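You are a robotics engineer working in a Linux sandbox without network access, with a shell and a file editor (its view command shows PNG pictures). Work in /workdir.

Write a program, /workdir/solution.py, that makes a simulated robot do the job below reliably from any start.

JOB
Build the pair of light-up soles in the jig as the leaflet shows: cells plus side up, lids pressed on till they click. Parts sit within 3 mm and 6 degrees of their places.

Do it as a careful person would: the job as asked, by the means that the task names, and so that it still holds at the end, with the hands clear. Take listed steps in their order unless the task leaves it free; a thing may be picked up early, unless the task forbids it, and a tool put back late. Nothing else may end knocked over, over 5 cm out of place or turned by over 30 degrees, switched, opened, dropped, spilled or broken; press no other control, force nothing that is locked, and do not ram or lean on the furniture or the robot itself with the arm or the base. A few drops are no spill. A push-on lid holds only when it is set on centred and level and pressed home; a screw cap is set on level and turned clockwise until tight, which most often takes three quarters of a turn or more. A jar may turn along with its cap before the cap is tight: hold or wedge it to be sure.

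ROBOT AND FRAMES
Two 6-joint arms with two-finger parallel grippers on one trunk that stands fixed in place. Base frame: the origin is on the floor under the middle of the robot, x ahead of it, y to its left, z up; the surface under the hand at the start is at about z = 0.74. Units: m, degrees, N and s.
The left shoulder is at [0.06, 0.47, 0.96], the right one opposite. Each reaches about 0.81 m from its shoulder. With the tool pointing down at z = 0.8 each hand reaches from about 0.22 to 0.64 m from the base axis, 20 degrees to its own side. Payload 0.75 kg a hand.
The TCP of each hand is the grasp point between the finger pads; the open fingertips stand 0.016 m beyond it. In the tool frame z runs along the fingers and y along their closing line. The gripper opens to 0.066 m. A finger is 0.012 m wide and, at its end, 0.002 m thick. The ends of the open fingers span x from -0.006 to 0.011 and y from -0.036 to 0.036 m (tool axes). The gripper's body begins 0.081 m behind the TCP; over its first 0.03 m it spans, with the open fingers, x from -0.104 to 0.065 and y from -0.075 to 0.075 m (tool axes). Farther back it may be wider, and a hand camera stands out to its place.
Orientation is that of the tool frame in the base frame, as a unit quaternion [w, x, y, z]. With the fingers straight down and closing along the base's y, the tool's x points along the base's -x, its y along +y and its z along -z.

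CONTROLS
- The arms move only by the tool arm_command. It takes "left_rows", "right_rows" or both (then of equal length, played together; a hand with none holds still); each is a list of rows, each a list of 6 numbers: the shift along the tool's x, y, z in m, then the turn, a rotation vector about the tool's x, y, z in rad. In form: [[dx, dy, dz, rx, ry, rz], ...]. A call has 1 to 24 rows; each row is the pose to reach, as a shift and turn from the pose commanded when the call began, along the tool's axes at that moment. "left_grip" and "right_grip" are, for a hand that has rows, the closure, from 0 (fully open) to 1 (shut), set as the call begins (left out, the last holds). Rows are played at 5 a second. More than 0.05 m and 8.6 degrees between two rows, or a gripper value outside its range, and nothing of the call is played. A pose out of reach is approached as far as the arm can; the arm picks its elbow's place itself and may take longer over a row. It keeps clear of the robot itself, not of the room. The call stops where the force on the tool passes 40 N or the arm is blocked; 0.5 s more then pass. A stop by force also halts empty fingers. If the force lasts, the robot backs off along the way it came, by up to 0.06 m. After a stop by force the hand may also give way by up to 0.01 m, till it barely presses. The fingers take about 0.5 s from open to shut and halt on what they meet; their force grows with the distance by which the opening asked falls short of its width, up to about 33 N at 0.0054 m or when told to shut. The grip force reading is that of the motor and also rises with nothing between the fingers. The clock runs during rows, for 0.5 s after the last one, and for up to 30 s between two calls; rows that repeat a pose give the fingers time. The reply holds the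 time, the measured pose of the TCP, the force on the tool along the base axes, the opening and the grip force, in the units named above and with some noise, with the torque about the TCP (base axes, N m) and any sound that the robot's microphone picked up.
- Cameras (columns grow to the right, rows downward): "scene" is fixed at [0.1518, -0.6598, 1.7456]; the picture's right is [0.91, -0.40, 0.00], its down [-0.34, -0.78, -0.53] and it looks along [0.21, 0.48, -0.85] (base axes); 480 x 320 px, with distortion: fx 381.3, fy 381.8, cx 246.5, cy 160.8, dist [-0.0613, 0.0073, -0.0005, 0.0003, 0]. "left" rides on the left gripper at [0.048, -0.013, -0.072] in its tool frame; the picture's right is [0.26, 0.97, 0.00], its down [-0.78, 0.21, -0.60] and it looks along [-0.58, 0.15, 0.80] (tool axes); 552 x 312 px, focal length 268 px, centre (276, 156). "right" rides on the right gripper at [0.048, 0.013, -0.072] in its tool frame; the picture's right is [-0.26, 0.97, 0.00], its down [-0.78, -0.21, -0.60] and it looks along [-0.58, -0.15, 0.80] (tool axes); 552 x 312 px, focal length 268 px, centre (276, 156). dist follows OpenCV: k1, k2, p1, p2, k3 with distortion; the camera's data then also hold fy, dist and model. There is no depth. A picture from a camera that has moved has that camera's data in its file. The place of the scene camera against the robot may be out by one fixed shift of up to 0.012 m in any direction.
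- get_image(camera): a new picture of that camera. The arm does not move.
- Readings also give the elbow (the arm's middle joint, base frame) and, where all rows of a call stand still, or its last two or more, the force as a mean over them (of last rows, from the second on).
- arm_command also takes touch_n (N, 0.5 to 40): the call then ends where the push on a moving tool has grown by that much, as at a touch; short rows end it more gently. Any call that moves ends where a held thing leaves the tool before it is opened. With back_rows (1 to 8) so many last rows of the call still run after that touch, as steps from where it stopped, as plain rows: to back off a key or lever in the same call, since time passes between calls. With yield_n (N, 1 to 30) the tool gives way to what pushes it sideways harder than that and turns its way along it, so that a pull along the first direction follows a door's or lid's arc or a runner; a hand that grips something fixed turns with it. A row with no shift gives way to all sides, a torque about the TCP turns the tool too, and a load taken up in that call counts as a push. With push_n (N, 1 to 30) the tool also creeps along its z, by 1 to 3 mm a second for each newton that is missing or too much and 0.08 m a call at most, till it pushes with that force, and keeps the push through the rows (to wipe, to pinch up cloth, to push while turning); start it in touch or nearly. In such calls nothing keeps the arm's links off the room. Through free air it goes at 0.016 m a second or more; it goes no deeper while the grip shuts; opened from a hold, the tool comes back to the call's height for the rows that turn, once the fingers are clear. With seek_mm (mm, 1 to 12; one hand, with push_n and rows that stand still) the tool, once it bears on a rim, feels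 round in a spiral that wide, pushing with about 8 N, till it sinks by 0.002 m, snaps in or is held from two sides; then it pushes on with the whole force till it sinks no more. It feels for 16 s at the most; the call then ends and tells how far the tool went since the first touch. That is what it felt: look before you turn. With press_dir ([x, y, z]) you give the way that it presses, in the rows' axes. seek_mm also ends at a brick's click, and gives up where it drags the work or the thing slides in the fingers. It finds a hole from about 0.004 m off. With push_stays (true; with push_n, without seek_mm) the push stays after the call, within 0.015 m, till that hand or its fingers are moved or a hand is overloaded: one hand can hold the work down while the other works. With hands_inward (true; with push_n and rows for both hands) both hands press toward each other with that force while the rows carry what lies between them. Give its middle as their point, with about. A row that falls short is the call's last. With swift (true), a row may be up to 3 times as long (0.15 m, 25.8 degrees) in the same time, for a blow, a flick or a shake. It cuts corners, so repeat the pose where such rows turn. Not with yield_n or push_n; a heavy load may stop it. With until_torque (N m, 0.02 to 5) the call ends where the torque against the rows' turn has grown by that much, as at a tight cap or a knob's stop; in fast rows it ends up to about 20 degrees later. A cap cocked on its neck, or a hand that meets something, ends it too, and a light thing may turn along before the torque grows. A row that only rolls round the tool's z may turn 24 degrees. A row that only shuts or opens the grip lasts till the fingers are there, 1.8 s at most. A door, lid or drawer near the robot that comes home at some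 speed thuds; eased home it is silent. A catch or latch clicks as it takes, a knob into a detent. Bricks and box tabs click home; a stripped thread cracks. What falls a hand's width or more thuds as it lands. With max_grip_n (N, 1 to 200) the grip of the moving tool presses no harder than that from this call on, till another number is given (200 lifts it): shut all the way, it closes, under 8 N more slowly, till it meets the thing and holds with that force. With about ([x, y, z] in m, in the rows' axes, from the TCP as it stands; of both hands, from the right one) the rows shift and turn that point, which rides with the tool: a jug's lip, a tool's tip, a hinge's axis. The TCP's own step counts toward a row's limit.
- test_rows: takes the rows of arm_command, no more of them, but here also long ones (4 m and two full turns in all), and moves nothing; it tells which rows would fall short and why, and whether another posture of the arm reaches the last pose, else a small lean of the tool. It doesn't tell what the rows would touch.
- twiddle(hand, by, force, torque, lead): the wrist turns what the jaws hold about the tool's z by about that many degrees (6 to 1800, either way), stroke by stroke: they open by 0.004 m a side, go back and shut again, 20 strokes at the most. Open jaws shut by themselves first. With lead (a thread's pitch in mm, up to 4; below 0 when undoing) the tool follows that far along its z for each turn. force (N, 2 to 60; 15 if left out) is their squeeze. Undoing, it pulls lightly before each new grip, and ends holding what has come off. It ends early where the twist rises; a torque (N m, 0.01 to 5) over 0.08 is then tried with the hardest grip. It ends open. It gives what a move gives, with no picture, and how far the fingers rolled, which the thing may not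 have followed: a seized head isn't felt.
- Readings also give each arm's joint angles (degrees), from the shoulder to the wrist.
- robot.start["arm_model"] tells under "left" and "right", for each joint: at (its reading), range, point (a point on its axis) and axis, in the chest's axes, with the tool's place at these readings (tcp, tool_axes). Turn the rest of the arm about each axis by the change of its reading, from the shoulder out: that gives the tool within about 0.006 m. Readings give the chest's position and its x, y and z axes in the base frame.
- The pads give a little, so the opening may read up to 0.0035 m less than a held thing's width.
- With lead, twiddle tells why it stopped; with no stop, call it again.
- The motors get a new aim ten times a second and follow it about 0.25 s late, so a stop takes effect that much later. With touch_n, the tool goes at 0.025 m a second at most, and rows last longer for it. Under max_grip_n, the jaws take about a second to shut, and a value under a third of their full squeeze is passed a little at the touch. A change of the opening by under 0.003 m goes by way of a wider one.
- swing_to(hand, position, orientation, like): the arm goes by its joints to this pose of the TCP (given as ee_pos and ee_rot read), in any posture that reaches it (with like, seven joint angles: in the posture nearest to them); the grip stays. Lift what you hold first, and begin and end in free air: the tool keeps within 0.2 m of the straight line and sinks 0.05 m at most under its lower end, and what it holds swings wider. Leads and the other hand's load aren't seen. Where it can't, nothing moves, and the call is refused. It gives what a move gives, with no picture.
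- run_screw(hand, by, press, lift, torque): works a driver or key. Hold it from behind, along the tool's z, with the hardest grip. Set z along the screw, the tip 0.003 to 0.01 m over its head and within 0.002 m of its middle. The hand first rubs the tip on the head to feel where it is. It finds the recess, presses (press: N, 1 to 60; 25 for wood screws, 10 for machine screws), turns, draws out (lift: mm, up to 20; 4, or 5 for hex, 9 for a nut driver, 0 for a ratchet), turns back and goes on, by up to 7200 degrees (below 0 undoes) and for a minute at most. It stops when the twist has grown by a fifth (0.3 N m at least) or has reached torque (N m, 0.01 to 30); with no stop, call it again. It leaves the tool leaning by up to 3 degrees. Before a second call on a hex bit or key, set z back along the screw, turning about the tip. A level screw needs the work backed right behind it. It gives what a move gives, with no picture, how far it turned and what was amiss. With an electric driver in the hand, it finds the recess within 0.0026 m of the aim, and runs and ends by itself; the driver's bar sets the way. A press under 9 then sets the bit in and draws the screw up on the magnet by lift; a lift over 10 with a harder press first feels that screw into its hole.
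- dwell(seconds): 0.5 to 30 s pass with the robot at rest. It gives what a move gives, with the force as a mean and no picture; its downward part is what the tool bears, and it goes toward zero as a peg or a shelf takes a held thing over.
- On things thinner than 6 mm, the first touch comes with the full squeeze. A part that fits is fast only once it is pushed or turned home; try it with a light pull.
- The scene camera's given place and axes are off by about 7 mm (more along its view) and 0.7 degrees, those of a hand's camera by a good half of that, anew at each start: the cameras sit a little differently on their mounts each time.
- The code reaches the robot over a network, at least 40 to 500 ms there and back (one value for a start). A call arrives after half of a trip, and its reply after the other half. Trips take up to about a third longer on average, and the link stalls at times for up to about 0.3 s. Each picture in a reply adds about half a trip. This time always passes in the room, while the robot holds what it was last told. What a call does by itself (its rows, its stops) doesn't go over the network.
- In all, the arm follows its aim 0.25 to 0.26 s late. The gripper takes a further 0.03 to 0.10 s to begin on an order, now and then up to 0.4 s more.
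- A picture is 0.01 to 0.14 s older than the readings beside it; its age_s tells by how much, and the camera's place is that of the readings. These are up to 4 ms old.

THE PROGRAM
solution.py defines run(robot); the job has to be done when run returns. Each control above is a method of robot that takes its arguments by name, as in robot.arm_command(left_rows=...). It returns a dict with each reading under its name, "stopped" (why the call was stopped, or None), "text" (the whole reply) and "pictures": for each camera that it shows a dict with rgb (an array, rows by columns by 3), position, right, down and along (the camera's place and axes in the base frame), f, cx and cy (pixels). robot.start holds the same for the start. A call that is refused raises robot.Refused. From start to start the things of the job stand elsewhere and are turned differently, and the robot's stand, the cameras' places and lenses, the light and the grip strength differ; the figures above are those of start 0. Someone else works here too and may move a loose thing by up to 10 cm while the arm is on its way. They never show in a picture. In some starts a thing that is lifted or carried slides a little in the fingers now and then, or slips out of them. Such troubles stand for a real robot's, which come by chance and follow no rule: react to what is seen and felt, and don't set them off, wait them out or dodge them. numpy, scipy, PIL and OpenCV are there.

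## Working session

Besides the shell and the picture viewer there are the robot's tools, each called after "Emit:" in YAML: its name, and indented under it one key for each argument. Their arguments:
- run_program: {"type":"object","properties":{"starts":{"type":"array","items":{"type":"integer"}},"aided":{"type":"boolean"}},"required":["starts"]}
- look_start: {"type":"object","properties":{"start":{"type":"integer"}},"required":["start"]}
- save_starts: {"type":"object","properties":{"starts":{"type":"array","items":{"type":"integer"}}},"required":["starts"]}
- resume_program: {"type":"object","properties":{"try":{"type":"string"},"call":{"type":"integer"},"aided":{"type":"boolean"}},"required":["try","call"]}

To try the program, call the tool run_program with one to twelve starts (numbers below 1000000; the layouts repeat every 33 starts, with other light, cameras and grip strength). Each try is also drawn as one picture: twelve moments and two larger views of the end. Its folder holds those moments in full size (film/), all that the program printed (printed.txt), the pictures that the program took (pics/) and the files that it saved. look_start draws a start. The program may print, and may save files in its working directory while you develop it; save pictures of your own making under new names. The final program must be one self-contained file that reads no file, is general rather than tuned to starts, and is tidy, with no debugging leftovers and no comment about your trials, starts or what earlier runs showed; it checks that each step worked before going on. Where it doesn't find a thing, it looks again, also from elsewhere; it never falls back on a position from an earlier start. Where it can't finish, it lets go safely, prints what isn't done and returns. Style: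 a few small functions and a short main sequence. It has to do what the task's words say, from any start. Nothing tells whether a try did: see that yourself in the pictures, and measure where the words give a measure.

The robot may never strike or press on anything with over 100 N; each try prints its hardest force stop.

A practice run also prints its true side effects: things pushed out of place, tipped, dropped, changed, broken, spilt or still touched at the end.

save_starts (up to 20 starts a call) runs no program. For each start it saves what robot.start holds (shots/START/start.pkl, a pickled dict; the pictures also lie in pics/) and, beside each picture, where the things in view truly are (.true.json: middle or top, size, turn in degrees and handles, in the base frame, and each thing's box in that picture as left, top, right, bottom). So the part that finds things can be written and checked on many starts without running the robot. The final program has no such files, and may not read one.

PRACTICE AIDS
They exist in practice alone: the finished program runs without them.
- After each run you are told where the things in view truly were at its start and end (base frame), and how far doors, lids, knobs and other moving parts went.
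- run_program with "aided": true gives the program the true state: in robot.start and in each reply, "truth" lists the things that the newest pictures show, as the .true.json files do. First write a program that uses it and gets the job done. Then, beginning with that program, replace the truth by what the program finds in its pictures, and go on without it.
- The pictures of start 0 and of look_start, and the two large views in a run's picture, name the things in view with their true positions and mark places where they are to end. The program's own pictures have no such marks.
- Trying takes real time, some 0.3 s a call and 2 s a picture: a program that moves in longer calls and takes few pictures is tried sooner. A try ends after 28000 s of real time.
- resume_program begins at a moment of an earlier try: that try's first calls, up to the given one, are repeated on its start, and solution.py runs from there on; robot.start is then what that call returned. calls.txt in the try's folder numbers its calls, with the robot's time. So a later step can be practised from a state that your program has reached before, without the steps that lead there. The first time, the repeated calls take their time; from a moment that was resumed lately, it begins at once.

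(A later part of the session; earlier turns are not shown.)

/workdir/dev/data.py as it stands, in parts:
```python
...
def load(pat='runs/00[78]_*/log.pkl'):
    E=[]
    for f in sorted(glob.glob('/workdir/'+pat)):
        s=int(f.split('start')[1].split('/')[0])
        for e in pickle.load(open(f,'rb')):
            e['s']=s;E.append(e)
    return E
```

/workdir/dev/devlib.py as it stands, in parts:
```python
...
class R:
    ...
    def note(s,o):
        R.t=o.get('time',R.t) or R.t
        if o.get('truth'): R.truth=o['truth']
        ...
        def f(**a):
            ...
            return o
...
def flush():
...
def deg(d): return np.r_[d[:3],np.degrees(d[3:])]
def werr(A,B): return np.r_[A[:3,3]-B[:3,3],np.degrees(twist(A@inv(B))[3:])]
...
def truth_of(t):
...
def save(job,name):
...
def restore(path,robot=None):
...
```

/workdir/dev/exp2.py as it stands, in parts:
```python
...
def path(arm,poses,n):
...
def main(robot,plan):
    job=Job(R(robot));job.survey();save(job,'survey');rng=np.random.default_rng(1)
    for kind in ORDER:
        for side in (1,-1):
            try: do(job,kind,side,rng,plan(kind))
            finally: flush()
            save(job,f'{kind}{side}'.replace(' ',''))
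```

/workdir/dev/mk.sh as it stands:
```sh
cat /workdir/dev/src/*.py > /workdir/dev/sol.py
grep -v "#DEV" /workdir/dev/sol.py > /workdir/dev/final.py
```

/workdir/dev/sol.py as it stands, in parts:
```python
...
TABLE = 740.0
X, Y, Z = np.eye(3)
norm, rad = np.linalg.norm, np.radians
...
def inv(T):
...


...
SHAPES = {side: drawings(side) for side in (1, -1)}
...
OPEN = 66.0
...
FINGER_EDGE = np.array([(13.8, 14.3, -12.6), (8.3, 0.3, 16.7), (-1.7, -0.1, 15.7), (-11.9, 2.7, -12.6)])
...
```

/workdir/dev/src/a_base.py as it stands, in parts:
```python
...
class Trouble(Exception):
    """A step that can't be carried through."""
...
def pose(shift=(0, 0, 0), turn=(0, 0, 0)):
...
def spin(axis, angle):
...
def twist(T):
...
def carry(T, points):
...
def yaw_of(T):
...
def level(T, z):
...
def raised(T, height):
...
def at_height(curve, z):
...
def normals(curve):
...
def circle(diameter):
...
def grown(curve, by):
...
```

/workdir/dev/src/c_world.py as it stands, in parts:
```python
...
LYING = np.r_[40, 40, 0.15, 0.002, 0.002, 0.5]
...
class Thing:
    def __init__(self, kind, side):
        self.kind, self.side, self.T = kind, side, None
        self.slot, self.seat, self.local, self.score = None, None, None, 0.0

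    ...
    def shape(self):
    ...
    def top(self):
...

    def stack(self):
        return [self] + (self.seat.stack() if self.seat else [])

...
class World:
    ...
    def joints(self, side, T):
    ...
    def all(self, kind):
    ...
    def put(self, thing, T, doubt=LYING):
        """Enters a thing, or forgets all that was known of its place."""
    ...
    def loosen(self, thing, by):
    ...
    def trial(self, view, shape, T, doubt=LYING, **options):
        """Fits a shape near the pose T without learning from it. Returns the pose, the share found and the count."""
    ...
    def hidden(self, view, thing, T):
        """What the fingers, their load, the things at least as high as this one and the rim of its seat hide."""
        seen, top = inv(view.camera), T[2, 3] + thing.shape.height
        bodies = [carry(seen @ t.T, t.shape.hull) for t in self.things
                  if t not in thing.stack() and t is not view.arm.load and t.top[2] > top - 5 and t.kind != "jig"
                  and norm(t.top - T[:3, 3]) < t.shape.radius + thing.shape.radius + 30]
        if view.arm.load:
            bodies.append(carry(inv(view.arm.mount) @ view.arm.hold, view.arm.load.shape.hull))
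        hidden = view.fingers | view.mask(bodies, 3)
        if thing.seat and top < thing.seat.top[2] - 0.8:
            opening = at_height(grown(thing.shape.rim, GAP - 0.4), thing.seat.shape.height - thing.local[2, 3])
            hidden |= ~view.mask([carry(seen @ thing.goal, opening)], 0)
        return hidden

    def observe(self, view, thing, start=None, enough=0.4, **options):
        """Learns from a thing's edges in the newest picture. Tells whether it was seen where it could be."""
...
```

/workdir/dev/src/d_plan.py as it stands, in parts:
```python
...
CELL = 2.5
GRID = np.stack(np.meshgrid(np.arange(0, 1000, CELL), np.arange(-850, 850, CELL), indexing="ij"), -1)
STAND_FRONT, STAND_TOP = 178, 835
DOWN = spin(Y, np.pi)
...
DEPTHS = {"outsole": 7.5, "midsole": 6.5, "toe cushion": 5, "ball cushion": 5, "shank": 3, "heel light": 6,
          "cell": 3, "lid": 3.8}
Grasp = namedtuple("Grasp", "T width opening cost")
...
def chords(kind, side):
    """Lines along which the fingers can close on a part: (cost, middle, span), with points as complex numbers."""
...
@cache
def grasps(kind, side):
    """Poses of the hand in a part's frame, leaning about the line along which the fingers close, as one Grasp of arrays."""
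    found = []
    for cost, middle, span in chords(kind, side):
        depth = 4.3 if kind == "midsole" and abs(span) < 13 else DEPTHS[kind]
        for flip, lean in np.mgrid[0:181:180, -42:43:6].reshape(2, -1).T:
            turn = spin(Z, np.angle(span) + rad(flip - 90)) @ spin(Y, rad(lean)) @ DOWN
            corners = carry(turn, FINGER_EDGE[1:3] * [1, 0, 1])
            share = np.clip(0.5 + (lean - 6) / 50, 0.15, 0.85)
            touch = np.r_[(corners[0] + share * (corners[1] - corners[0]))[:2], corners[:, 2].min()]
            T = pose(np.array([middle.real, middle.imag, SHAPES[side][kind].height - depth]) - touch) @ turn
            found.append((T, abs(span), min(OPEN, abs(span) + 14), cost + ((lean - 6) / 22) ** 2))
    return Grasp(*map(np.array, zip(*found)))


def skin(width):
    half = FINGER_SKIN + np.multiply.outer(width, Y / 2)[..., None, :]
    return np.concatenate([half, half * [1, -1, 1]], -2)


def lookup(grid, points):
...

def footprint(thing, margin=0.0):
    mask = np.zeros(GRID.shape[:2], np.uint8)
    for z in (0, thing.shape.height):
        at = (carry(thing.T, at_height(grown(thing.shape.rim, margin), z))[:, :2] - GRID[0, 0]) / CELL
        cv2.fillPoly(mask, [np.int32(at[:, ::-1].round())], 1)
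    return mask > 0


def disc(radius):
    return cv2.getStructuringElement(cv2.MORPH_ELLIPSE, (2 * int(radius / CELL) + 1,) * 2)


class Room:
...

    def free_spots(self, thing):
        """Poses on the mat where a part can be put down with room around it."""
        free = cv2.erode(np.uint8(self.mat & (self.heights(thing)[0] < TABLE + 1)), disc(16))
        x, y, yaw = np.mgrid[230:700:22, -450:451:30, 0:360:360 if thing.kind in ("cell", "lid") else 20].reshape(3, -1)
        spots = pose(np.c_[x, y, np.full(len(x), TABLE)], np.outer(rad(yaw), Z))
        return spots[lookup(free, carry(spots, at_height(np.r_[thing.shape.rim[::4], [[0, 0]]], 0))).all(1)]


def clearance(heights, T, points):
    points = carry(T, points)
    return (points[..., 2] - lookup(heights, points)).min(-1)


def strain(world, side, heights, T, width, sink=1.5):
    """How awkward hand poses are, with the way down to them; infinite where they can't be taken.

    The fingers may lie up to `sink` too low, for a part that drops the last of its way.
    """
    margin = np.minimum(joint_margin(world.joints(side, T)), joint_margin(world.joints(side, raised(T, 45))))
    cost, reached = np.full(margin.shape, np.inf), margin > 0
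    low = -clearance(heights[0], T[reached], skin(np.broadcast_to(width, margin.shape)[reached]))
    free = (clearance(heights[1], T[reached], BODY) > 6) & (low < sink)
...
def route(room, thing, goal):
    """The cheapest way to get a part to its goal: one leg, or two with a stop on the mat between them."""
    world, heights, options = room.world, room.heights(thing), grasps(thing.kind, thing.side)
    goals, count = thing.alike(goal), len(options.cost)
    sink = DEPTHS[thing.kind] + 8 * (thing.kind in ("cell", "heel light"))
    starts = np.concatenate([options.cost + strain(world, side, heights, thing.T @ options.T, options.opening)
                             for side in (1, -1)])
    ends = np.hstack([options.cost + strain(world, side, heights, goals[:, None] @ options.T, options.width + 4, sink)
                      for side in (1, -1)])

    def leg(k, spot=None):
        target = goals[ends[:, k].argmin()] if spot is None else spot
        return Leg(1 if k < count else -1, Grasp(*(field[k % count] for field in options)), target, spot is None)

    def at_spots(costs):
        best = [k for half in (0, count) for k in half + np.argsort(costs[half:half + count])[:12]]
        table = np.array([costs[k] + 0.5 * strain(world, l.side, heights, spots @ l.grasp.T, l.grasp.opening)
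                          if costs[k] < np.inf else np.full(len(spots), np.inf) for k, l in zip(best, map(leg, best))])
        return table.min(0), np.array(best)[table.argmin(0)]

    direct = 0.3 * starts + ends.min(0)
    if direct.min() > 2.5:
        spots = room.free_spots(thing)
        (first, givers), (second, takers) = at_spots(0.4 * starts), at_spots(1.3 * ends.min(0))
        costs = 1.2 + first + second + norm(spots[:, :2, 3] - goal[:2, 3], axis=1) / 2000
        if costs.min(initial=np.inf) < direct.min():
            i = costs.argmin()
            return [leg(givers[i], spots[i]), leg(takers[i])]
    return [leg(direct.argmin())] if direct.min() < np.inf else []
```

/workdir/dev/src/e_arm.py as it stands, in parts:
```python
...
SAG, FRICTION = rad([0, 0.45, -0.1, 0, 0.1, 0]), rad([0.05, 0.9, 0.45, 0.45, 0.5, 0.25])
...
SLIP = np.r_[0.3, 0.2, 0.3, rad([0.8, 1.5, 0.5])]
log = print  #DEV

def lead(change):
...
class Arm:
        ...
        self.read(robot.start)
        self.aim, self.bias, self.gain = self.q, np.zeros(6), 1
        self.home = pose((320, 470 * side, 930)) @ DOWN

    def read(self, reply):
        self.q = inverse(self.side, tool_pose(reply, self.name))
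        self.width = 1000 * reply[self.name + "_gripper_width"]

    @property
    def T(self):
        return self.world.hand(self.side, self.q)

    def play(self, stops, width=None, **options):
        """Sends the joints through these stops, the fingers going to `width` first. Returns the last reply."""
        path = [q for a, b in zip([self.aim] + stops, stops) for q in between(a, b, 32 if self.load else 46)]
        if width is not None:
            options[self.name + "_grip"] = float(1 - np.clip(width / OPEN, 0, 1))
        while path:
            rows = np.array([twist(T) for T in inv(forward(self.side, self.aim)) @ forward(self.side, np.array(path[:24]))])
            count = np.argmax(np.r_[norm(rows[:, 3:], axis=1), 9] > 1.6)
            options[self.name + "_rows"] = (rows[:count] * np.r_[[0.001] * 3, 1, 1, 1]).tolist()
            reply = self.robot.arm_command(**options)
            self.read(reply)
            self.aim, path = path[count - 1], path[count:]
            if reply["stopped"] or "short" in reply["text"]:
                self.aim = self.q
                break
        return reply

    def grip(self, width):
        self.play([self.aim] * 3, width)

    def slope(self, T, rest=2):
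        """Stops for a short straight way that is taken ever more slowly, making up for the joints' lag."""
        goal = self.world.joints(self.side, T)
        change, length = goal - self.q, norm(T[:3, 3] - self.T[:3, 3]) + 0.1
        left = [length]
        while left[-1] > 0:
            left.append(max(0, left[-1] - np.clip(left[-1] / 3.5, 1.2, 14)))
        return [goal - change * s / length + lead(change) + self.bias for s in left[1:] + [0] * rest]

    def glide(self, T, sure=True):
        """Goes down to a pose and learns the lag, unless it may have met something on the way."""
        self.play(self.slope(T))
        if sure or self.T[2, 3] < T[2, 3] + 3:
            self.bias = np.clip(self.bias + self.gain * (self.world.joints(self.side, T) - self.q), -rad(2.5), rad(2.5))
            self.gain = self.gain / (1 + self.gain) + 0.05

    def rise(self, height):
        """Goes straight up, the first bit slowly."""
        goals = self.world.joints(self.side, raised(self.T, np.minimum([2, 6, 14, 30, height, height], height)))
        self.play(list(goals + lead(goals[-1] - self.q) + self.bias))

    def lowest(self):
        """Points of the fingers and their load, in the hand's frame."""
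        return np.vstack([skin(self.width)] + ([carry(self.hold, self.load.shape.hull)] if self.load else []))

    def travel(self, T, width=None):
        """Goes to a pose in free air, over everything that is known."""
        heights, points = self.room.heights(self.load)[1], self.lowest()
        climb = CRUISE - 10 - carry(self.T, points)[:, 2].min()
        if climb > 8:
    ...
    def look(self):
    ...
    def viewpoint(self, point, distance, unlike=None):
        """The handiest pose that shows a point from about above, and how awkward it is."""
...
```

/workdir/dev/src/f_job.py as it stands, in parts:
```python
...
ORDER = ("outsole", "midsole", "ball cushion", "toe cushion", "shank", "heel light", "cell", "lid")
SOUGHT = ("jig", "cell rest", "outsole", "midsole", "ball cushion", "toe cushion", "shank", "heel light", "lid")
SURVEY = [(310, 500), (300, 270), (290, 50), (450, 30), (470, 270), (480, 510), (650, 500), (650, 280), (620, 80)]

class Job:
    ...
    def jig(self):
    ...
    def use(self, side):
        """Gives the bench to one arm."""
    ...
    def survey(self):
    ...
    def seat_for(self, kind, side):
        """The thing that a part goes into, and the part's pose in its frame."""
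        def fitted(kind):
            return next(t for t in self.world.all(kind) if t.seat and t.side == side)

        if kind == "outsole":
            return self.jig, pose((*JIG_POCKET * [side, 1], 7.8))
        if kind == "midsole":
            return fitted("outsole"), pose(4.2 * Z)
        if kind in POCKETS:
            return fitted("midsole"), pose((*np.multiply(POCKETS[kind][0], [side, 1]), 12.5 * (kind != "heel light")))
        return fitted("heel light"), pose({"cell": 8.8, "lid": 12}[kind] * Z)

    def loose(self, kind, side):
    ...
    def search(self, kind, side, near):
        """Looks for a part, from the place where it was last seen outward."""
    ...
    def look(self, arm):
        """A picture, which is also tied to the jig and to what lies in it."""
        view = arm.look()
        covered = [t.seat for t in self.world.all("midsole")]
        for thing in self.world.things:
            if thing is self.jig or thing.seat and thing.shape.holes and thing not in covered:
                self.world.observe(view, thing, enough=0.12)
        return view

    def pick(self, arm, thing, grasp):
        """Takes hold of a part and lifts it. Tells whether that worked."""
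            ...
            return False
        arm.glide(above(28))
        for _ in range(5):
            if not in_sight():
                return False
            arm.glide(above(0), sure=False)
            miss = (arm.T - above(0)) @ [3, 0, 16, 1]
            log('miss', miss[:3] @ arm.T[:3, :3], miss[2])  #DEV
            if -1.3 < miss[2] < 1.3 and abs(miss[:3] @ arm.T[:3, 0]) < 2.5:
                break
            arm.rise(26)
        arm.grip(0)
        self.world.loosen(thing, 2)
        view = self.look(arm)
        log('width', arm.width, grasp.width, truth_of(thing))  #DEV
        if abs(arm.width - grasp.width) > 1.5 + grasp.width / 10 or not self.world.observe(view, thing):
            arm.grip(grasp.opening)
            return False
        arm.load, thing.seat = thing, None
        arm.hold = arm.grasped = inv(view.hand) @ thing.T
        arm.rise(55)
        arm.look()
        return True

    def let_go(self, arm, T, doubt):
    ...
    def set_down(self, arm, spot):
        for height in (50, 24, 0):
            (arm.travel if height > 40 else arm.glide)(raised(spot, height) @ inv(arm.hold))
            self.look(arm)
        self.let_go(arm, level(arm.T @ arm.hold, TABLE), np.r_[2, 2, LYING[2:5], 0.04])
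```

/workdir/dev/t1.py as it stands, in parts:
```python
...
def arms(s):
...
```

```bash
cd /workdir && python3 - <<'EOF'
p='dev/src/d_plan.py';s=open(p).read()
a=s.index('@cache\ndef grasps');b=s.index('def skin(')
s=s[:a]+'''def hands_at(point, angles):
    """Poses with the fingertips at a point, closing along these angles and leaning about that line, and the leans' costs."""
    angle, flip, lean = (a.ravel() for a in np.meshgrid(angles, (0, 180), np.arange(-42, 43, 6)))
    turns = spin(Z, angle + rad(flip - 90)) @ spin(Y, rad(lean)) @ DOWN
    a, b = np.moveaxis(carry(turns, FINGER_EDGE[1:3] * [1, 0, 1]), 1, 0)
    touch = a + np.clip(0.5 + (lean[:, None] - 6) / 50, 0.15, 0.85) * (b - a)
    touch[:, 2] = np.minimum(a[:, 2], b[:, 2])
    return pose(point - touch) @ turns, ((lean - 6) / 22) ** 2


@cache
def grasps(kind, side):
    """All the ways to hold a part, in its frame, as one Grasp of arrays."""
    found = []
    for cost, middle, span in chords(kind, side):
        width = abs(span)
        shallow = kind == "midsole" and width < 13
        z = SHAPES[side][kind].height - (4.6 if shallow else DEPTHS[kind])
        found += [(T, width, min(OPEN, width + 14), cost + 1.5 * shallow + lean * (1 + 2 * shallow))
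                  for T, lean in zip(*hands_at(np.array([middle.real, middle.imag, z]), [np.angle(span)]))]
    return Grasp(*map(np.array, zip(*found)))


'''+s[b:]
a=s.index('def footprint(');b=s.index('def disc(')
s=s[:a]+'''def area(T, *curves):
    mask = np.zeros(GRID.shape[:2], np.uint8)
    for curve in curves:
        at = (carry(T, curve)[:, :2] - GRID[0, 0]) / CELL
        cv2.fillPoly(mask, [np.int32(at[:, ::-1].round())], 1)
    return mask > 0


def footprint(thing, margin=0.0):
    return area(thing.T, *(at_height(grown(thing.shape.rim, margin), z) for z in (0, thing.shape.height)))


'''+s[b:]
a=s.index('    def free_spots(');b=s.index('def clearance(')
s=s[:a]+'''    def free_spots(self, thing):
        """Poses in which a part can be put down with room around it: on the mat, or resting level on the work."""
        ground = np.where(self.mat & (self.fixed <= TABLE) & (GRID[..., 0] > STAND_FRONT), TABLE, 2000).astype(np.float32)
        for t in sorted(self.world.things, key=lambda t: t.top[2]):
            if t.kind == "jig" or t.seat and "sole" in t.kind:
                ground[footprint(t)] = t.top[2]
                ground[area(t.T, *(at_height(grown(hole, -1.5), 0) for hole in t.shape.holes))] -= 5
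            elif t is not thing:
                ground[footprint(t)] = 2000
        x, y, yaw = np.mgrid[220:700:20, -440:441:25, 0:360:360 if thing.kind in ("cell", "lid") else 20].reshape(3, -1)
        spots = pose(np.c_[x, y, 0 * x], np.outer(rad(yaw), Z))
        inner = at_height(np.r_[thing.shape.rim[::4], thing.shape.rim[::6] / 2], 0)
        z = lookup(cv2.dilate(ground, disc(14)), carry(spots, inner)).max(1)
        spots, z = spots[z < 2000], z[z < 2000]
        borne = lookup(ground, carry(spots, at_height(thing.shape.rim, 0))) > z[:, None] - 1
        reach = thing.shape.rim @ circle(8)[::2].T
        firm = np.all([(borne & (r > 0.3 * r.max())).any(1) for r in reach.T], axis=0)
        return raised(spots, z)[firm if "sole" in thing.kind else borne.all(1)]


'''+s[b:]
s=s.replace("costs = 1.2 + first + second + norm(spots[:, :2, 3] - goal[:2, 3], axis=1) / 2000","costs = 1.2 + first + second + norm(spots[:, :2, 3] - goal[:2, 3], axis=1) / 2000 + 0.5 * (spots[:, 2, 3] > TABLE + 1)")
s=s.replace('"cell": 3,','"cell": 2.3,')
open(p,'w').write(s)

p='dev/src/c_world.py';s=open(p).read()
s=s.replace('''    def stack(self):''','''    @property
    def depth(self):
        """How far the part goes into its seat."""
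        return self.seat.shape.height - self.local[2, 3]

    def proud(self, T):
        """How far the highest point of the part's foot is from home, with the part at T."""
        return carry(inv(self.goal) @ T, at_height(self.shape.rim, 0))[:, 2].max()

    def stack(self):''')
s=s.replace("thing.seat.shape.height - thing.local[2, 3])","thing.depth)")
open(p,'w').write(s)

p='dev/src/e_arm.py';s=open(p).read()
s=s.replace('''                self.aim = self.q
                break
''','''                self.aim = self.q
                if self.load and "left the tool" in reply["text"]:
                    raise Slipped
                break
''')
a=s.index('    def slope(');b=s.index('    def rise(')
s=s[:a]+'''    def glide(self, T, sure=True):
        """Goes down to a pose ever more slowly and learns the joints' lag, unless it may have met something."""
        goal = self.world.joints(self.side, T)
        change, length = goal - self.q, norm(T[:3, 3] - self.T[:3, 3]) + 0.1
        left = [length]
        while left[-1] > 0:
            left.append(max(0, left[-1] - np.clip(left[-1] / 3.5, 1.2, 14)))
        self.play([goal - change * s / length + lead(change) + self.bias for s in left[1:] + [0, 0]])
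        note('glide', self.side, sure, goal, change, self.aim, self.q, self.load and self.load.kind)  #DEV
        if sure or self.T[2, 3] < T[2, 3] + 1.5:
            self.bias = np.clip(self.bias + self.gain * (goal - self.q), -rad(2.5), rad(2.5))
            self.gain = 0.5

    def trace(self, poses, rows):
        """Goes through poses in so many rows each, making up for the joints' friction."""
        stops = [self.q] + [self.world.joints(self.side, T) for T in poses]
        return self.play([q + lead(b - a) + self.bias for a, b, n in zip(stops, stops[1:], rows)
                          for q in np.linspace(a, b, n + 1)[1:]])

'''+s[b:]
s=s.replace("log = print  #DEV","log = note = print  #DEV")
open(p,'w').write(s)
open('dev/devlib.py','a').write("def note(*a): pickle.dump((R.n,)+a,open('notes.pkl','ab'))\nsol.note=note\n")

p='dev/src/f_job.py';s=open(p).read()
s=s.replace("7.8))","7.9))").replace("pose(4.2 * Z)","pose(4.1 * Z)").replace("12.5 * (kind","12.2 * (kind")
s=s.replace("if thing is self.jig or thing.seat and thing.shape.holes and thing not in covered:","if thing is self.jig or thing.fitted and thing.shape.holes and thing not in covered:")
s=s.replace('covered = [t.seat for t in self.world.all("midsole")]','covered = [t.seat for t in self.world.all("midsole") if t is not arm.load]')
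s=s.replace("if -1.3 < miss[2] < 1.3 and","if abs(miss[2]) < min(1.4, DEPTHS[thing.kind] / 3) and")
s=s.replace("arm.load, thing.seat = thing, None","arm.load, thing.seat, thing.fitted = thing, None, False")
s=s.replace("if t.seat and t.side == side)","if t.fitted and t.side == side)")
s=s.replace("self.let_go(arm, level(arm.T @ arm.hold, TABLE)","self.let_go(arm, level(arm.T @ arm.hold, spot[2, 3])")
s=s.replace('''        for height in (50, 24, 0):
            (arm.travel if height > 40 else arm.glide)(raised(spot, height) @ inv(arm.hold))
            self.look(arm)
''','''        arm.travel(raised(spot, 55) @ inv(arm.hold))
        for height in (22, -1):
            self.look(arm)
            arm.glide(raised(spot, height) @ inv(arm.hold), sure=height > 0)
''')
s+='''
    def room_to_sink(self, arm, thing):
        """The height above home at which the fingertips come to bear on the seat."""
        return max(0, thing.seat.top[2] - carry(thing.goal @ inv(arm.hold), skin(arm.width))[:, 2].min())

    def hook_in(self, arm, thing):
        """Dips a corner of the held part into the seat, draws it against the walls and lays the part level."""
        tilt, angles = LEADS[thing.kind]
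        depth, heights = thing.depth, self.room.heights(thing)

        def tilted(way, share, shift, height):
            rim = at_height(thing.shape.rim * (0.8 if thing.kind == "lid" else 1), 0)
            corner = rim[np.argmax(rim @ way)]
            tip = pose(corner + shift * way + height * Z) @ spin(np.cross(Z, way), rad(tilt * share)) @ pose(-corner)
            return thing.goal @ tip @ inv(arm.hold)

        def cost(way):
            T = tilted(way, 1, 0, depth)
            fingers = carry(T, skin(arm.width))[:, 2].min() - thing.seat.top[2]
            reach = norm(carry(T, 16 * Z[None]) - thing.goal[:3, :3] @ way * thing.shape.radius - thing.goal[:3, 3])
            return strain(self.world, arm.side, heights, T[None], arm.width, 20)[0] + max(0, 4 - fingers) / 2 + reach / 80

        way = min((np.array([np.cos(a) * thing.side, np.sin(a), 0]) for a in rad(angles)), key=cost)
        arm.trace([tilted(way, 1, -3, depth + 26)], [4])
        for height in (14, 6):
            self.look(arm)
            arm.glide(tilted(way, 1, -3, depth + height))
        arm.glide(tilted(way, 1, -3, depth - 4.5), sure=False)
        log('hook', way, deg(twist(inv(thing.goal) @ arm.T @ arm.hold)), werr(arm.T, tilted(way, 1, -3, depth - 4.5)))  #DEV
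        poses, low = [tilted(way, 1, 3, depth - 5.5)], min(depth - 4.5, self.room_to_sink(arm, thing))
        if thing.kind != "cell":
            poses += [tilted(way, 0, 2, depth - 6), tilted(way, 0, 0.5, low - 3)]
        arm.trace(poses + [raised(poses[-1], -0.5)], [5, 8, 4, 2])

    def shake_in(self, arm, thing):
        """Presses the held part lightly on its seat and stirs it about till it sinks."""
        for height in (16, 6):
            self.look(arm)
            arm.glide(raised(thing.goal, thing.depth + height) @ inv(arm.hold))
        T = raised(thing.goal, thing.depth - 3.5) @ inv(arm.hold)
        arm.glide(T, sure=False)
        sink = max(0, thing.depth - 3.5 - self.room_to_sink(arm, thing)) + 1.5
        moves = self.world.joints(arm.side, pose(np.array([X, Y, -sink * Z])) @ T) - self.world.joints(arm.side, T)
        t = np.linspace(0, 1, 21)
        radius, angle = 4.5 * np.sin(np.pi * t ** 1.3).clip(0) ** 0.7, 6 * np.pi * t
        stir = np.c_[radius * np.cos(angle), radius * np.sin(angle)] @ moves[:2]
        stir[:, 5] += np.sin(np.pi * t) * np.sin(1.6 * angle) * min(rad(3), 2 / thing.shape.radius)
        stir[1:-1] += 0.6 * FRICTION * np.tanh(np.diff(stir, axis=0)[:-1] / rad(0.2)) * [1, 0, 0, 1, 1, 1]
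        stops = list(arm.aim + stir + np.outer(t ** 2, moves[2]))
        arm.play(stops[1:] + stops[-1:] * 2)

    def insert(self, arm, thing, plan=()):
        """Works the held part into its seat and lets go."""
        arm.travel(raised(thing.goal, thing.depth + 50) @ inv(arm.hold))
        self.look(arm)
        for i, method in enumerate([getattr(self, m) for m in plan] + [self.hook_in, self.shake_in] * 3):
            method(arm, thing)
            self.stirred(thing)
            self.look(arm)
            proud = thing.proud(arm.T @ arm.hold)
            ok = thing.kind == "cell" or proud < thing.depth - np.clip((thing.depth - self.room_to_sink(arm, thing)) / 3, 0.8, 3)
            log('TRIAL', thing.kind, method.__name__, 'OK' if ok else 'no', 'proud %.1f depth %.1f lift %.1f' % (proud, thing.depth, self.room_to_sink(arm, thing)), deg(twist(inv(thing.goal) @ arm.T @ arm.hold)), truth_of(thing))  #DEV
            if ok and i >= len(plan) - 1:
                break
            arm.rise(thing.depth + 32)
        self.let_go(arm, thing.goal, ASKEW)

    def stirred(self, thing):
        for t in thing.stack()[1:-1]:
            self.world.loosen(t, 0.5)

    def inspect(self, arm, thing):
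        """Finds from two sides how a part lies at its seat. Tells whether it was seen there."""
        rim, starts = at_height(thing.shape.rim, 0), [pose(), pose(thing.depth * Z)]
        for way in at_height(circle(4) / 2, 0):
            low, length = rim[np.argmin(rim @ way)], np.ptp(rim @ way)
            starts.append(pose(low + 2 * way) @ spin(np.cross(way, Z), min(thing.depth / length, 0.4)) @ pose(-low))
        self.world.put(thing, thing.goal, ASKEW)
        view, seen = None, 0
        for _ in range(4):
            arm.travel(arm.viewpoint(thing.top, 140 + 0.8 * thing.shape.radius, view)[0], OPEN)
            view = self.look(arm)
            fits = [self.world.trial(view, thing.shape, T, ASKEW / 3, hidden=self.world.hidden(view, thing, T), groups=(0, 2))
                    for T in thing.goal @ np.array(starts)]
            seen += self.world.observe(view, thing, max(fits, key=lambda f: f[1])[0], enough=0.3, reaches=(4, 2.5, 2))
            log('inspect', np.array([f[1] * 10 for f in fits]), deg(twist(inv(thing.goal) @ thing.T)), 'proud', thing.proud(thing.T), truth_of(thing))  #DEV
            if seen == 2:
                break
        return seen == 2

    def fingertips(self, point, angles):
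        """The handiest arm and pose for touching a point with the shut fingers."""
        poses, leans = hands_at(point, angles)
        heights = self.room.heights()
        costs = {side: leans + strain(self.world, side, heights, poses, 0, 30) + 0.4 * (arm is not self.busy)
                 for side, arm in self.arms.items()}
        side = min(costs, key=lambda s: costs[s].min())
        if costs[side].min() == np.inf:
            raise Trouble("a place is out of reach")
        return self.use(side), poses[costs[side].argmin()]

    def touch(self, arm, thing, T):
        """Brings the shut fingers down to a pose that is given against a thing's seat."""
        local = inv(thing.goal) @ T
        arm.travel(raised(T, 55), 0)
        for height in (28, 13):
            self.look(arm)
            arm.glide(raised(thing.goal @ local, height))
        arm.glide(thing.goal @ local, sure=False)
        return thing.goal @ local

    def nudge(self, thing):
        """Pushes the side of a part that rides on the rim of its seat inward."""
        outline = carry(inv(thing.goal) @ thing.T, at_height(thing.shape.rim, 0))
        outward = normals(thing.shape.rim)
        over = np.sum((outline[:, :2] - thing.shape.rim) * outward, 1)
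        i = np.argmax(gaussian_filter1d(over + 0.5 * outline[:, 2], 2, mode="wrap"))
        way = thing.goal[:3, :2] @ outward[i]
        edge = carry(thing.T, at_height(thing.shape.rim[i:i + 1], thing.shape.height))[0]
        floor = max(t.top[2] for t in thing.stack()[1:])
        arm, T = self.fingertips(np.r_[edge[:2], floor + 0.5], np.arctan2(way[1], way[0]) + rad([-30, 0, 30]))
        body = carry(T, np.linspace(skin(0), np.roll(skin(0), -4, 0), 8)[:, np.r_[0:4, 12:16]].reshape(-1, 3))
        front = np.max((edge - body[body[:, 2] < edge[2] + 1]) @ way, initial=2)
        T = self.touch(arm, thing, pose((front + 3.5) * way) @ T)
        end = pose(-(6 + np.clip(over[i], 1, 5)) * way) @ T
        arm.trace([end, pose(-0.5 * way) @ end, raised(pose(4 * way) @ end, 4)], [8, 2, 3])
        log('NUDGE', thing.kind, way, over[i], front)  #DEV
        arm.rise(45)
        self.stirred(thing)
        return arm

    def press(self, lid):
        """Presses the middle of a lid ever harder. Tells whether it clicked."""
        arm, T = self.fingertips(lid.top, rad(np.arange(0, 180, 20)))
        T, clicked = self.touch(arm, lid, T), False
        start = arm.aim - self.world.joints(arm.side, T)
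        for depth in range(8, 60, 8):
            stops = start + self.world.joints(arm.side, raised(T, np.array([4, 0, 0, 0]) - depth))
            reply = arm.play(list(stops))
            log('press', depth, werr(arm.T, T), reply[arm.name + '_wrist_force'])  #DEV
            clicked = "click" in reply["text"]
            if clicked or reply["stopped"] or norm((arm.T - T)[:2, 3]) > 7:
                break
        arm.trace([raised(T, 1), raised(T, 45)], [4, 3])
        self.stirred(lid)
        return clicked

    def settle(self, arm, thing):
        """Checks a part that was let go at its seat and helps it in. Tells whether it sits."""
        for _ in range(5):
            if not self.inspect(arm, thing):
                return False
            offset = norm((inv(thing.goal) @ thing.T)[:2, 3])
            if thing.proud(thing.T) < min(thing.depth / 2, 3) + 1.5 * (thing.kind == "lid") and offset < 2.5:
                self.world.put(thing, level(thing.T, thing.goal[2, 3]), np.r_[0.6, 0.6, LYING[2:5], 0.6 / thing.shape.radius])
                thing.fitted = True
                return True
            if offset > 7:
                return False
            arm = self.nudge(thing)
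        return False

    def install(self, kind, side, plan=()):
        seat, local = self.seat_for(kind, side)
        thing, near = None, self.jig.T[:3, 3]
        for _ in range(9):
            if thing not in self.world.things:
                if not self.loose(kind, side):
                    self.search(kind, side, near)
                thing = max(self.loose(kind, side), key=lambda t: t.T[1, 3] * side)
            thing.side, near = side, thing.T[:3, 3]
            self.room.settle(self.jig)
            legs = route(self.room, thing, seat.T @ local)
            if not legs:
                raise Trouble(f"the {kind} is out of reach")
            leg = legs[0]
            log('LEG', kind, side, leg.side, leg.last, leg.grasp.width, np.degrees(np.arcsin(leg.grasp.T[2, 0])), leg.target[:3, 3])  #DEV
            arm = self.use(leg.side)
            try:
                if not self.pick(arm, thing, leg.grasp):
                    raise Slipped
                if not leg.last:
                    self.set_down(arm, leg.target)
                    continue
                thing.seat, thing.local = seat, local @ spin(Z, yaw_of(inv(seat.T @ local) @ leg.target))
                self.insert(arm, thing, plan)
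                if self.settle(arm, thing) and (kind != "lid" or self.press(thing)):
                    return
            except Slipped:
                log('SLIPPED')  #DEV
                near, arm.load = np.r_[(arm.T if arm.load else thing.T)[:2, 3], TABLE], None
                self.world.things.remove(thing)
                self.search(kind, side, near)
        raise Trouble(f"the {kind} won't go in")
'''
s=s.replace('SURVEY = [','''ASKEW = np.r_[3, 3, 3, rad([9, 9, 4])]
# By how many degrees a part is tipped to go in, and the directions of the corners that may go first.
LEADS = {"outsole": (6, [270, 85]), "midsole": (6, [270, 85]), "ball cushion": (10, [60, 140, 240, 320]),
         "toe cushion": (10, [90, 220, 340]), "shank": (12, [30, 150, 210, 330]), "heel light": (8, [45, 135, 225, 315]),
         "cell": (18, np.arange(0, 360, 15)), "lid": (12, np.arange(0, 360, 15))}
SURVEY = [''',1)
open(p,'w').write(s)
p='dev/src/c_world.py';s=open(p).read()
s=s.replace("self.slot, self.seat, self.local, self.score = None, None, None, 0.0","self.slot, self.seat, self.local, self.fitted, self.score = None, None, None, False, 0.0")
open(p,'w').write(s)
EOF
cat > dev/exp3.py <<'EOF'
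from devlib import *
import traceback
def main(robot,plan,job=None):
    if job is None: job=Job(R(robot));job.survey();save(job,'survey')
    for kind in ORDER:
        for side in (1,-1):
            if any(t.fitted and t.side==side for t in job.world.all(kind)): continue
            try: job.install(kind,side,plan(kind))
            except (Trouble,StopIteration) as e: log('TROUBLE',kind,side,e,show=True)
            finally: flush()
            save(job,f'{kind}{side}'.replace(' ',''))
    job.busy.travel(job.busy.home)
EOF
cat > solution.py <<'EOF'
import sys; sys.path.insert(0,'/workdir/dev')
from exp3 import *
def run(robot): main(robot,lambda k:['shake_in','hook_in'] if k not in('cell','outsole') else [])
EOF
cat > dev/fake.py <<'EOF'
"""Kinematic stand-in for the robot with rendered-free pictures: only checks that code paths run."""
EOF
sh dev/mk.sh; python3 - <<'EOF'
import sys;sys.path.insert(0,'dev')
from devlib import *
job=restore('runs/015_start12/outsole-1.pkl.gz')
for t in job.world.things: t.fitted=bool(t.seat)
job.room.settle(job.jig)
seat,local=job.seat_for('midsole',1);t=job.loose('midsole',1)[0];t0=time.time()
for l in route(job.room,t,seat.T@local): print(l.side,l.grasp.width,l.grasp.cost,l.target[:3,3],np.degrees(yaw_of(l.target)))
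print(time.time()-t0,len(job.room.free_spots(t)))
im=np.uint8(np.clip((job.room.heights()[0]-740)*2+60,0,255));im=np.dstack([im,im,np.where(job.room.mat,im,0)]);cv2.imwrite('v/a.png',cv2.resize(im[::-1,::-1],None,fx=1.5,fy=1.5))
EOF
```

```text
-1 55.57882518408862 0.1662049510857955 [ 380. -115.  740.] -140.0
1 55.57882518408862 0.4637256122428203 [486.1 128.4 751.9] -89.86936894574328
0.8480775356292725 2428
```

View /workdir/v/a.png

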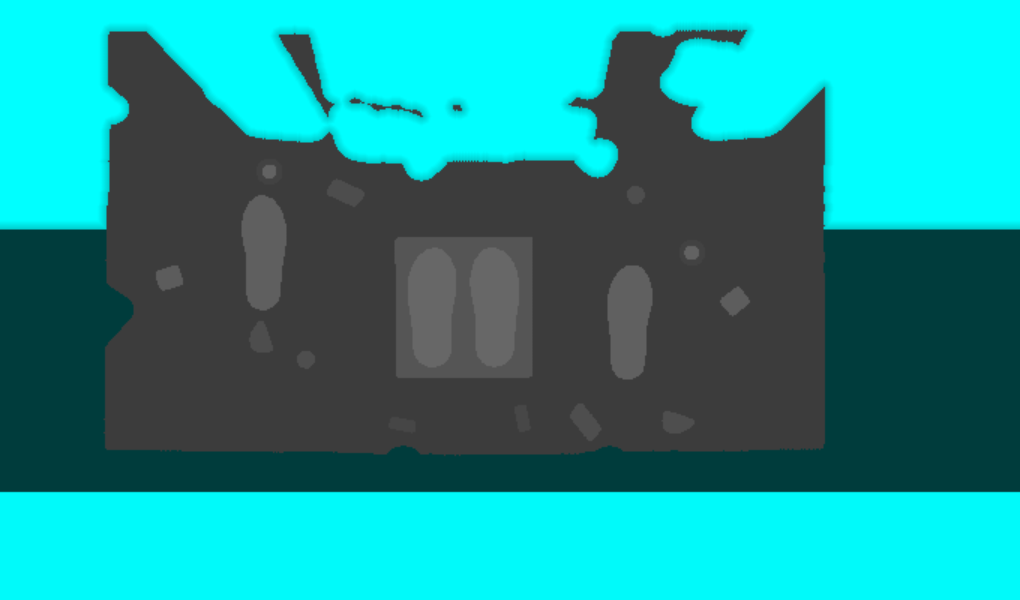

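```bash
cd /workdir && ls && cat solution.py && cat dev/mk.sh && wc -l dev/src/*.py && cat dev/exp3.py && cat dev/devlib.py
```

```text
dev
pics
runs
shots
solution.py
start0
v
import sys; sys.path.insert(0,'/workdir/dev')
from exp3 import *
def run(robot): main(robot,lambda k:['shake_in','hook_in'] if k not in('cell','outsole') else [])
cat /workdir/dev/src/*.py > /workdir/dev/sol.py
grep -v "#DEV" /workdir/dev/sol.py > /workdir/dev/final.py
  231 dev/src/a_base.py
  211 dev/src/b_see.py
  204 dev/src/c_world.py
  182 dev/src/d_plan.py
  161 dev/src/e_arm.py
  332 dev/src/f_job.py
 1321 total
from devlib import *
import traceback
def main(robot,plan,job=None):
    if job is None: job=Job(R(robot));job.survey();save(job,'survey')
    for kind in ORDER:
        for side in (1,-1):
            if any(t.fitted and t.side==side for t in job.world.all(kind)): continue
            try: job.install(kind,side,plan(kind))
            except (Trouble,StopIteration) as e: log('TROUBLE',kind,side,e,show=True)
            finally: flush()
            save(job,f'{kind}{side}'.replace(' ',''))
    job.busy.travel(job.busy.home)
"""Development wrapper: logging, overlays, checkpoints."""
import sys,pickle,time,os,gzip
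sys.path.insert(0,'/workdir/dev')
import sol
from sol import *
np.set_printoptions(precision=1,suppress=True,linewidth=200)
cv2.setNumThreads(1)
LOG=None
def log(*a,show=False):
    global LOG
    if LOG is None: LOG=open('log.txt','a')
    s=' '.join(f'{x:.2f}' if isinstance(x,float) else str(x) for x in a)
    LOG.write(f'[{R.n} {R.t:.0f}] '+s+'\n');LOG.flush()
    if show: print(s)
class R:
    n=0;t=0;truth={};pic=0;last=None
    def __init__(s,robot): s.r=robot;s.start=robot.start;s.Refused=robot.Refused;s.note(robot.start)
    def note(s,o):
        R.t=o.get('time',R.t) or R.t
        if o.get('truth'): R.truth=o['truth']
    def __getattr__(s,k):
        def f(**a):
            o=getattr(s.r,k)(**a);R.n+=1;s.note(o)
            if k!='get_image':
                odd=[l for l in o['text'].split('\n') if l and not l.startswith(('time','left_','right_','chest')) and 'joints allow' not in l and not l.startswith('stop')]
                if o['stopped'] or odd: log('REPLY',o['stopped'],odd)
            return o
        return f
def draw(v,shape,M,im,col):
    P=carry(M,shape.points[shape.group!=1][::2]);P=P[P[:,2]>20]
    for p in v.pixels(P)*2+0.5:
        if abs(p).max()<3000: cv2.circle(im,tuple((p*16).astype(int)),11,col,-1,cv2.LINE_AA,4)
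def flush():
    if R.last is None: return
    v,w,n,load,hold=R.last;R.last=None
    if getattr(v,'notes',''): log('pic',n,v.notes)
    im=cv2.resize(np.uint8(v.rgb.clip(0,255))[...,::-1],None,fx=2,fy=2,interpolation=cv2.INTER_CUBIC)
    for t in w.things:
        if t is not v.arm.load: draw(v,t.shape,inv(v.camera)@t.T,im,(0,255,0) if t in getattr(v,'seen',[]) else (255,0,255))
    if v.arm.load: draw(v,v.arm.load.shape,inv(v.arm.mount)@v.arm.hold,im,(0,255,255))
    im=im[::-1,::-1].copy();cv2.putText(im,str(n),(5,25),0,.9,(0,255,255),2)
    os.makedirs('ov',exist_ok=True);cv2.imwrite(f'ov/{n}.jpg',im,[1,88])
def wrap(cls,name,after=None,before=None):
    f=getattr(cls,name)
    def g(s,*a,**k):
        if before: before(s,*a,**k)
        o=f(s,*a,**k)
        if after: after(o,s,*a,**k)
        return o
    setattr(cls,name,g)
def _begin(o,w,v,arm,q): R.last=(v,w,v.n,arm.load,arm.hold)
_pic=Arm.picture
def picture(s):
    flush();p,q=_pic(s);p['n']=R.n;return p,q
Arm.picture=picture
wrap(View,'__init__',lambda o,v,p,*a:setattr(v,'n',p.get('n',0)))
wrap(World,'begin',_begin,lambda *a:flush())
wrap(Arm,'play',before=lambda *a,**k:flush())
def _obs(o,w,v,t,*a,**k):
    if o: v.seen=getattr(v,'seen',[])+[t]
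wrap(World,'observe',_obs)
def deg(d): return np.r_[d[:3],np.degrees(d[3:])]
def werr(A,B): return np.r_[A[:3,3]-B[:3,3],np.degrees(twist(A@inv(B))[3:])]
wrap(Arm,'glide',lambda o,a,T,*x,**k:log('glide',T[:3,3],'err',werr(a.T,T)))
wrap(Arm,'travel',lambda o,a,T,*x,**k:log('travel',a.name,T[:3,3],'err',werr(a.T,T)))
def truth_of(t):
    c=[o for o in R.truth if {'lid':'cell lid','cell':'coin cell'}.get(t.kind,t.kind) in o['name']]
    if not c: return None
    o=min(c,key=lambda o:norm(np.array(o['centre'][:2])*1000-t.T[:2,3]));return '<%d %d z%d-%d yaw%d tilt%d>'%(round(o['centre'][0]*1000),round(o['centre'][1]*1000),*np.round(np.array(o['foot_top_z'])*1000-740),o['yaw'],o['tilt'])
def save(job,name):
    r=job.arms[1].robot
    for a in job.arms.values(): a.robot=None
    pickle.dump((job,R.n),gzip.open(f'{name}.pkl.gz','wb',1));log('SAVED',name)
    for a in job.arms.values(): a.robot=r
def restore(path,robot=None):
    job,R.n=pickle.load(gzip.open(path,'rb'))
    for a in job.arms.values(): a.robot=robot
    return job
sol.log=log
sol.deg=deg;sol.truth_of=truth_of;sol.werr=werr
def note(*a): pickle.dump((R.n,)+a,open('notes.pkl','ab'))
sol.note=note
```

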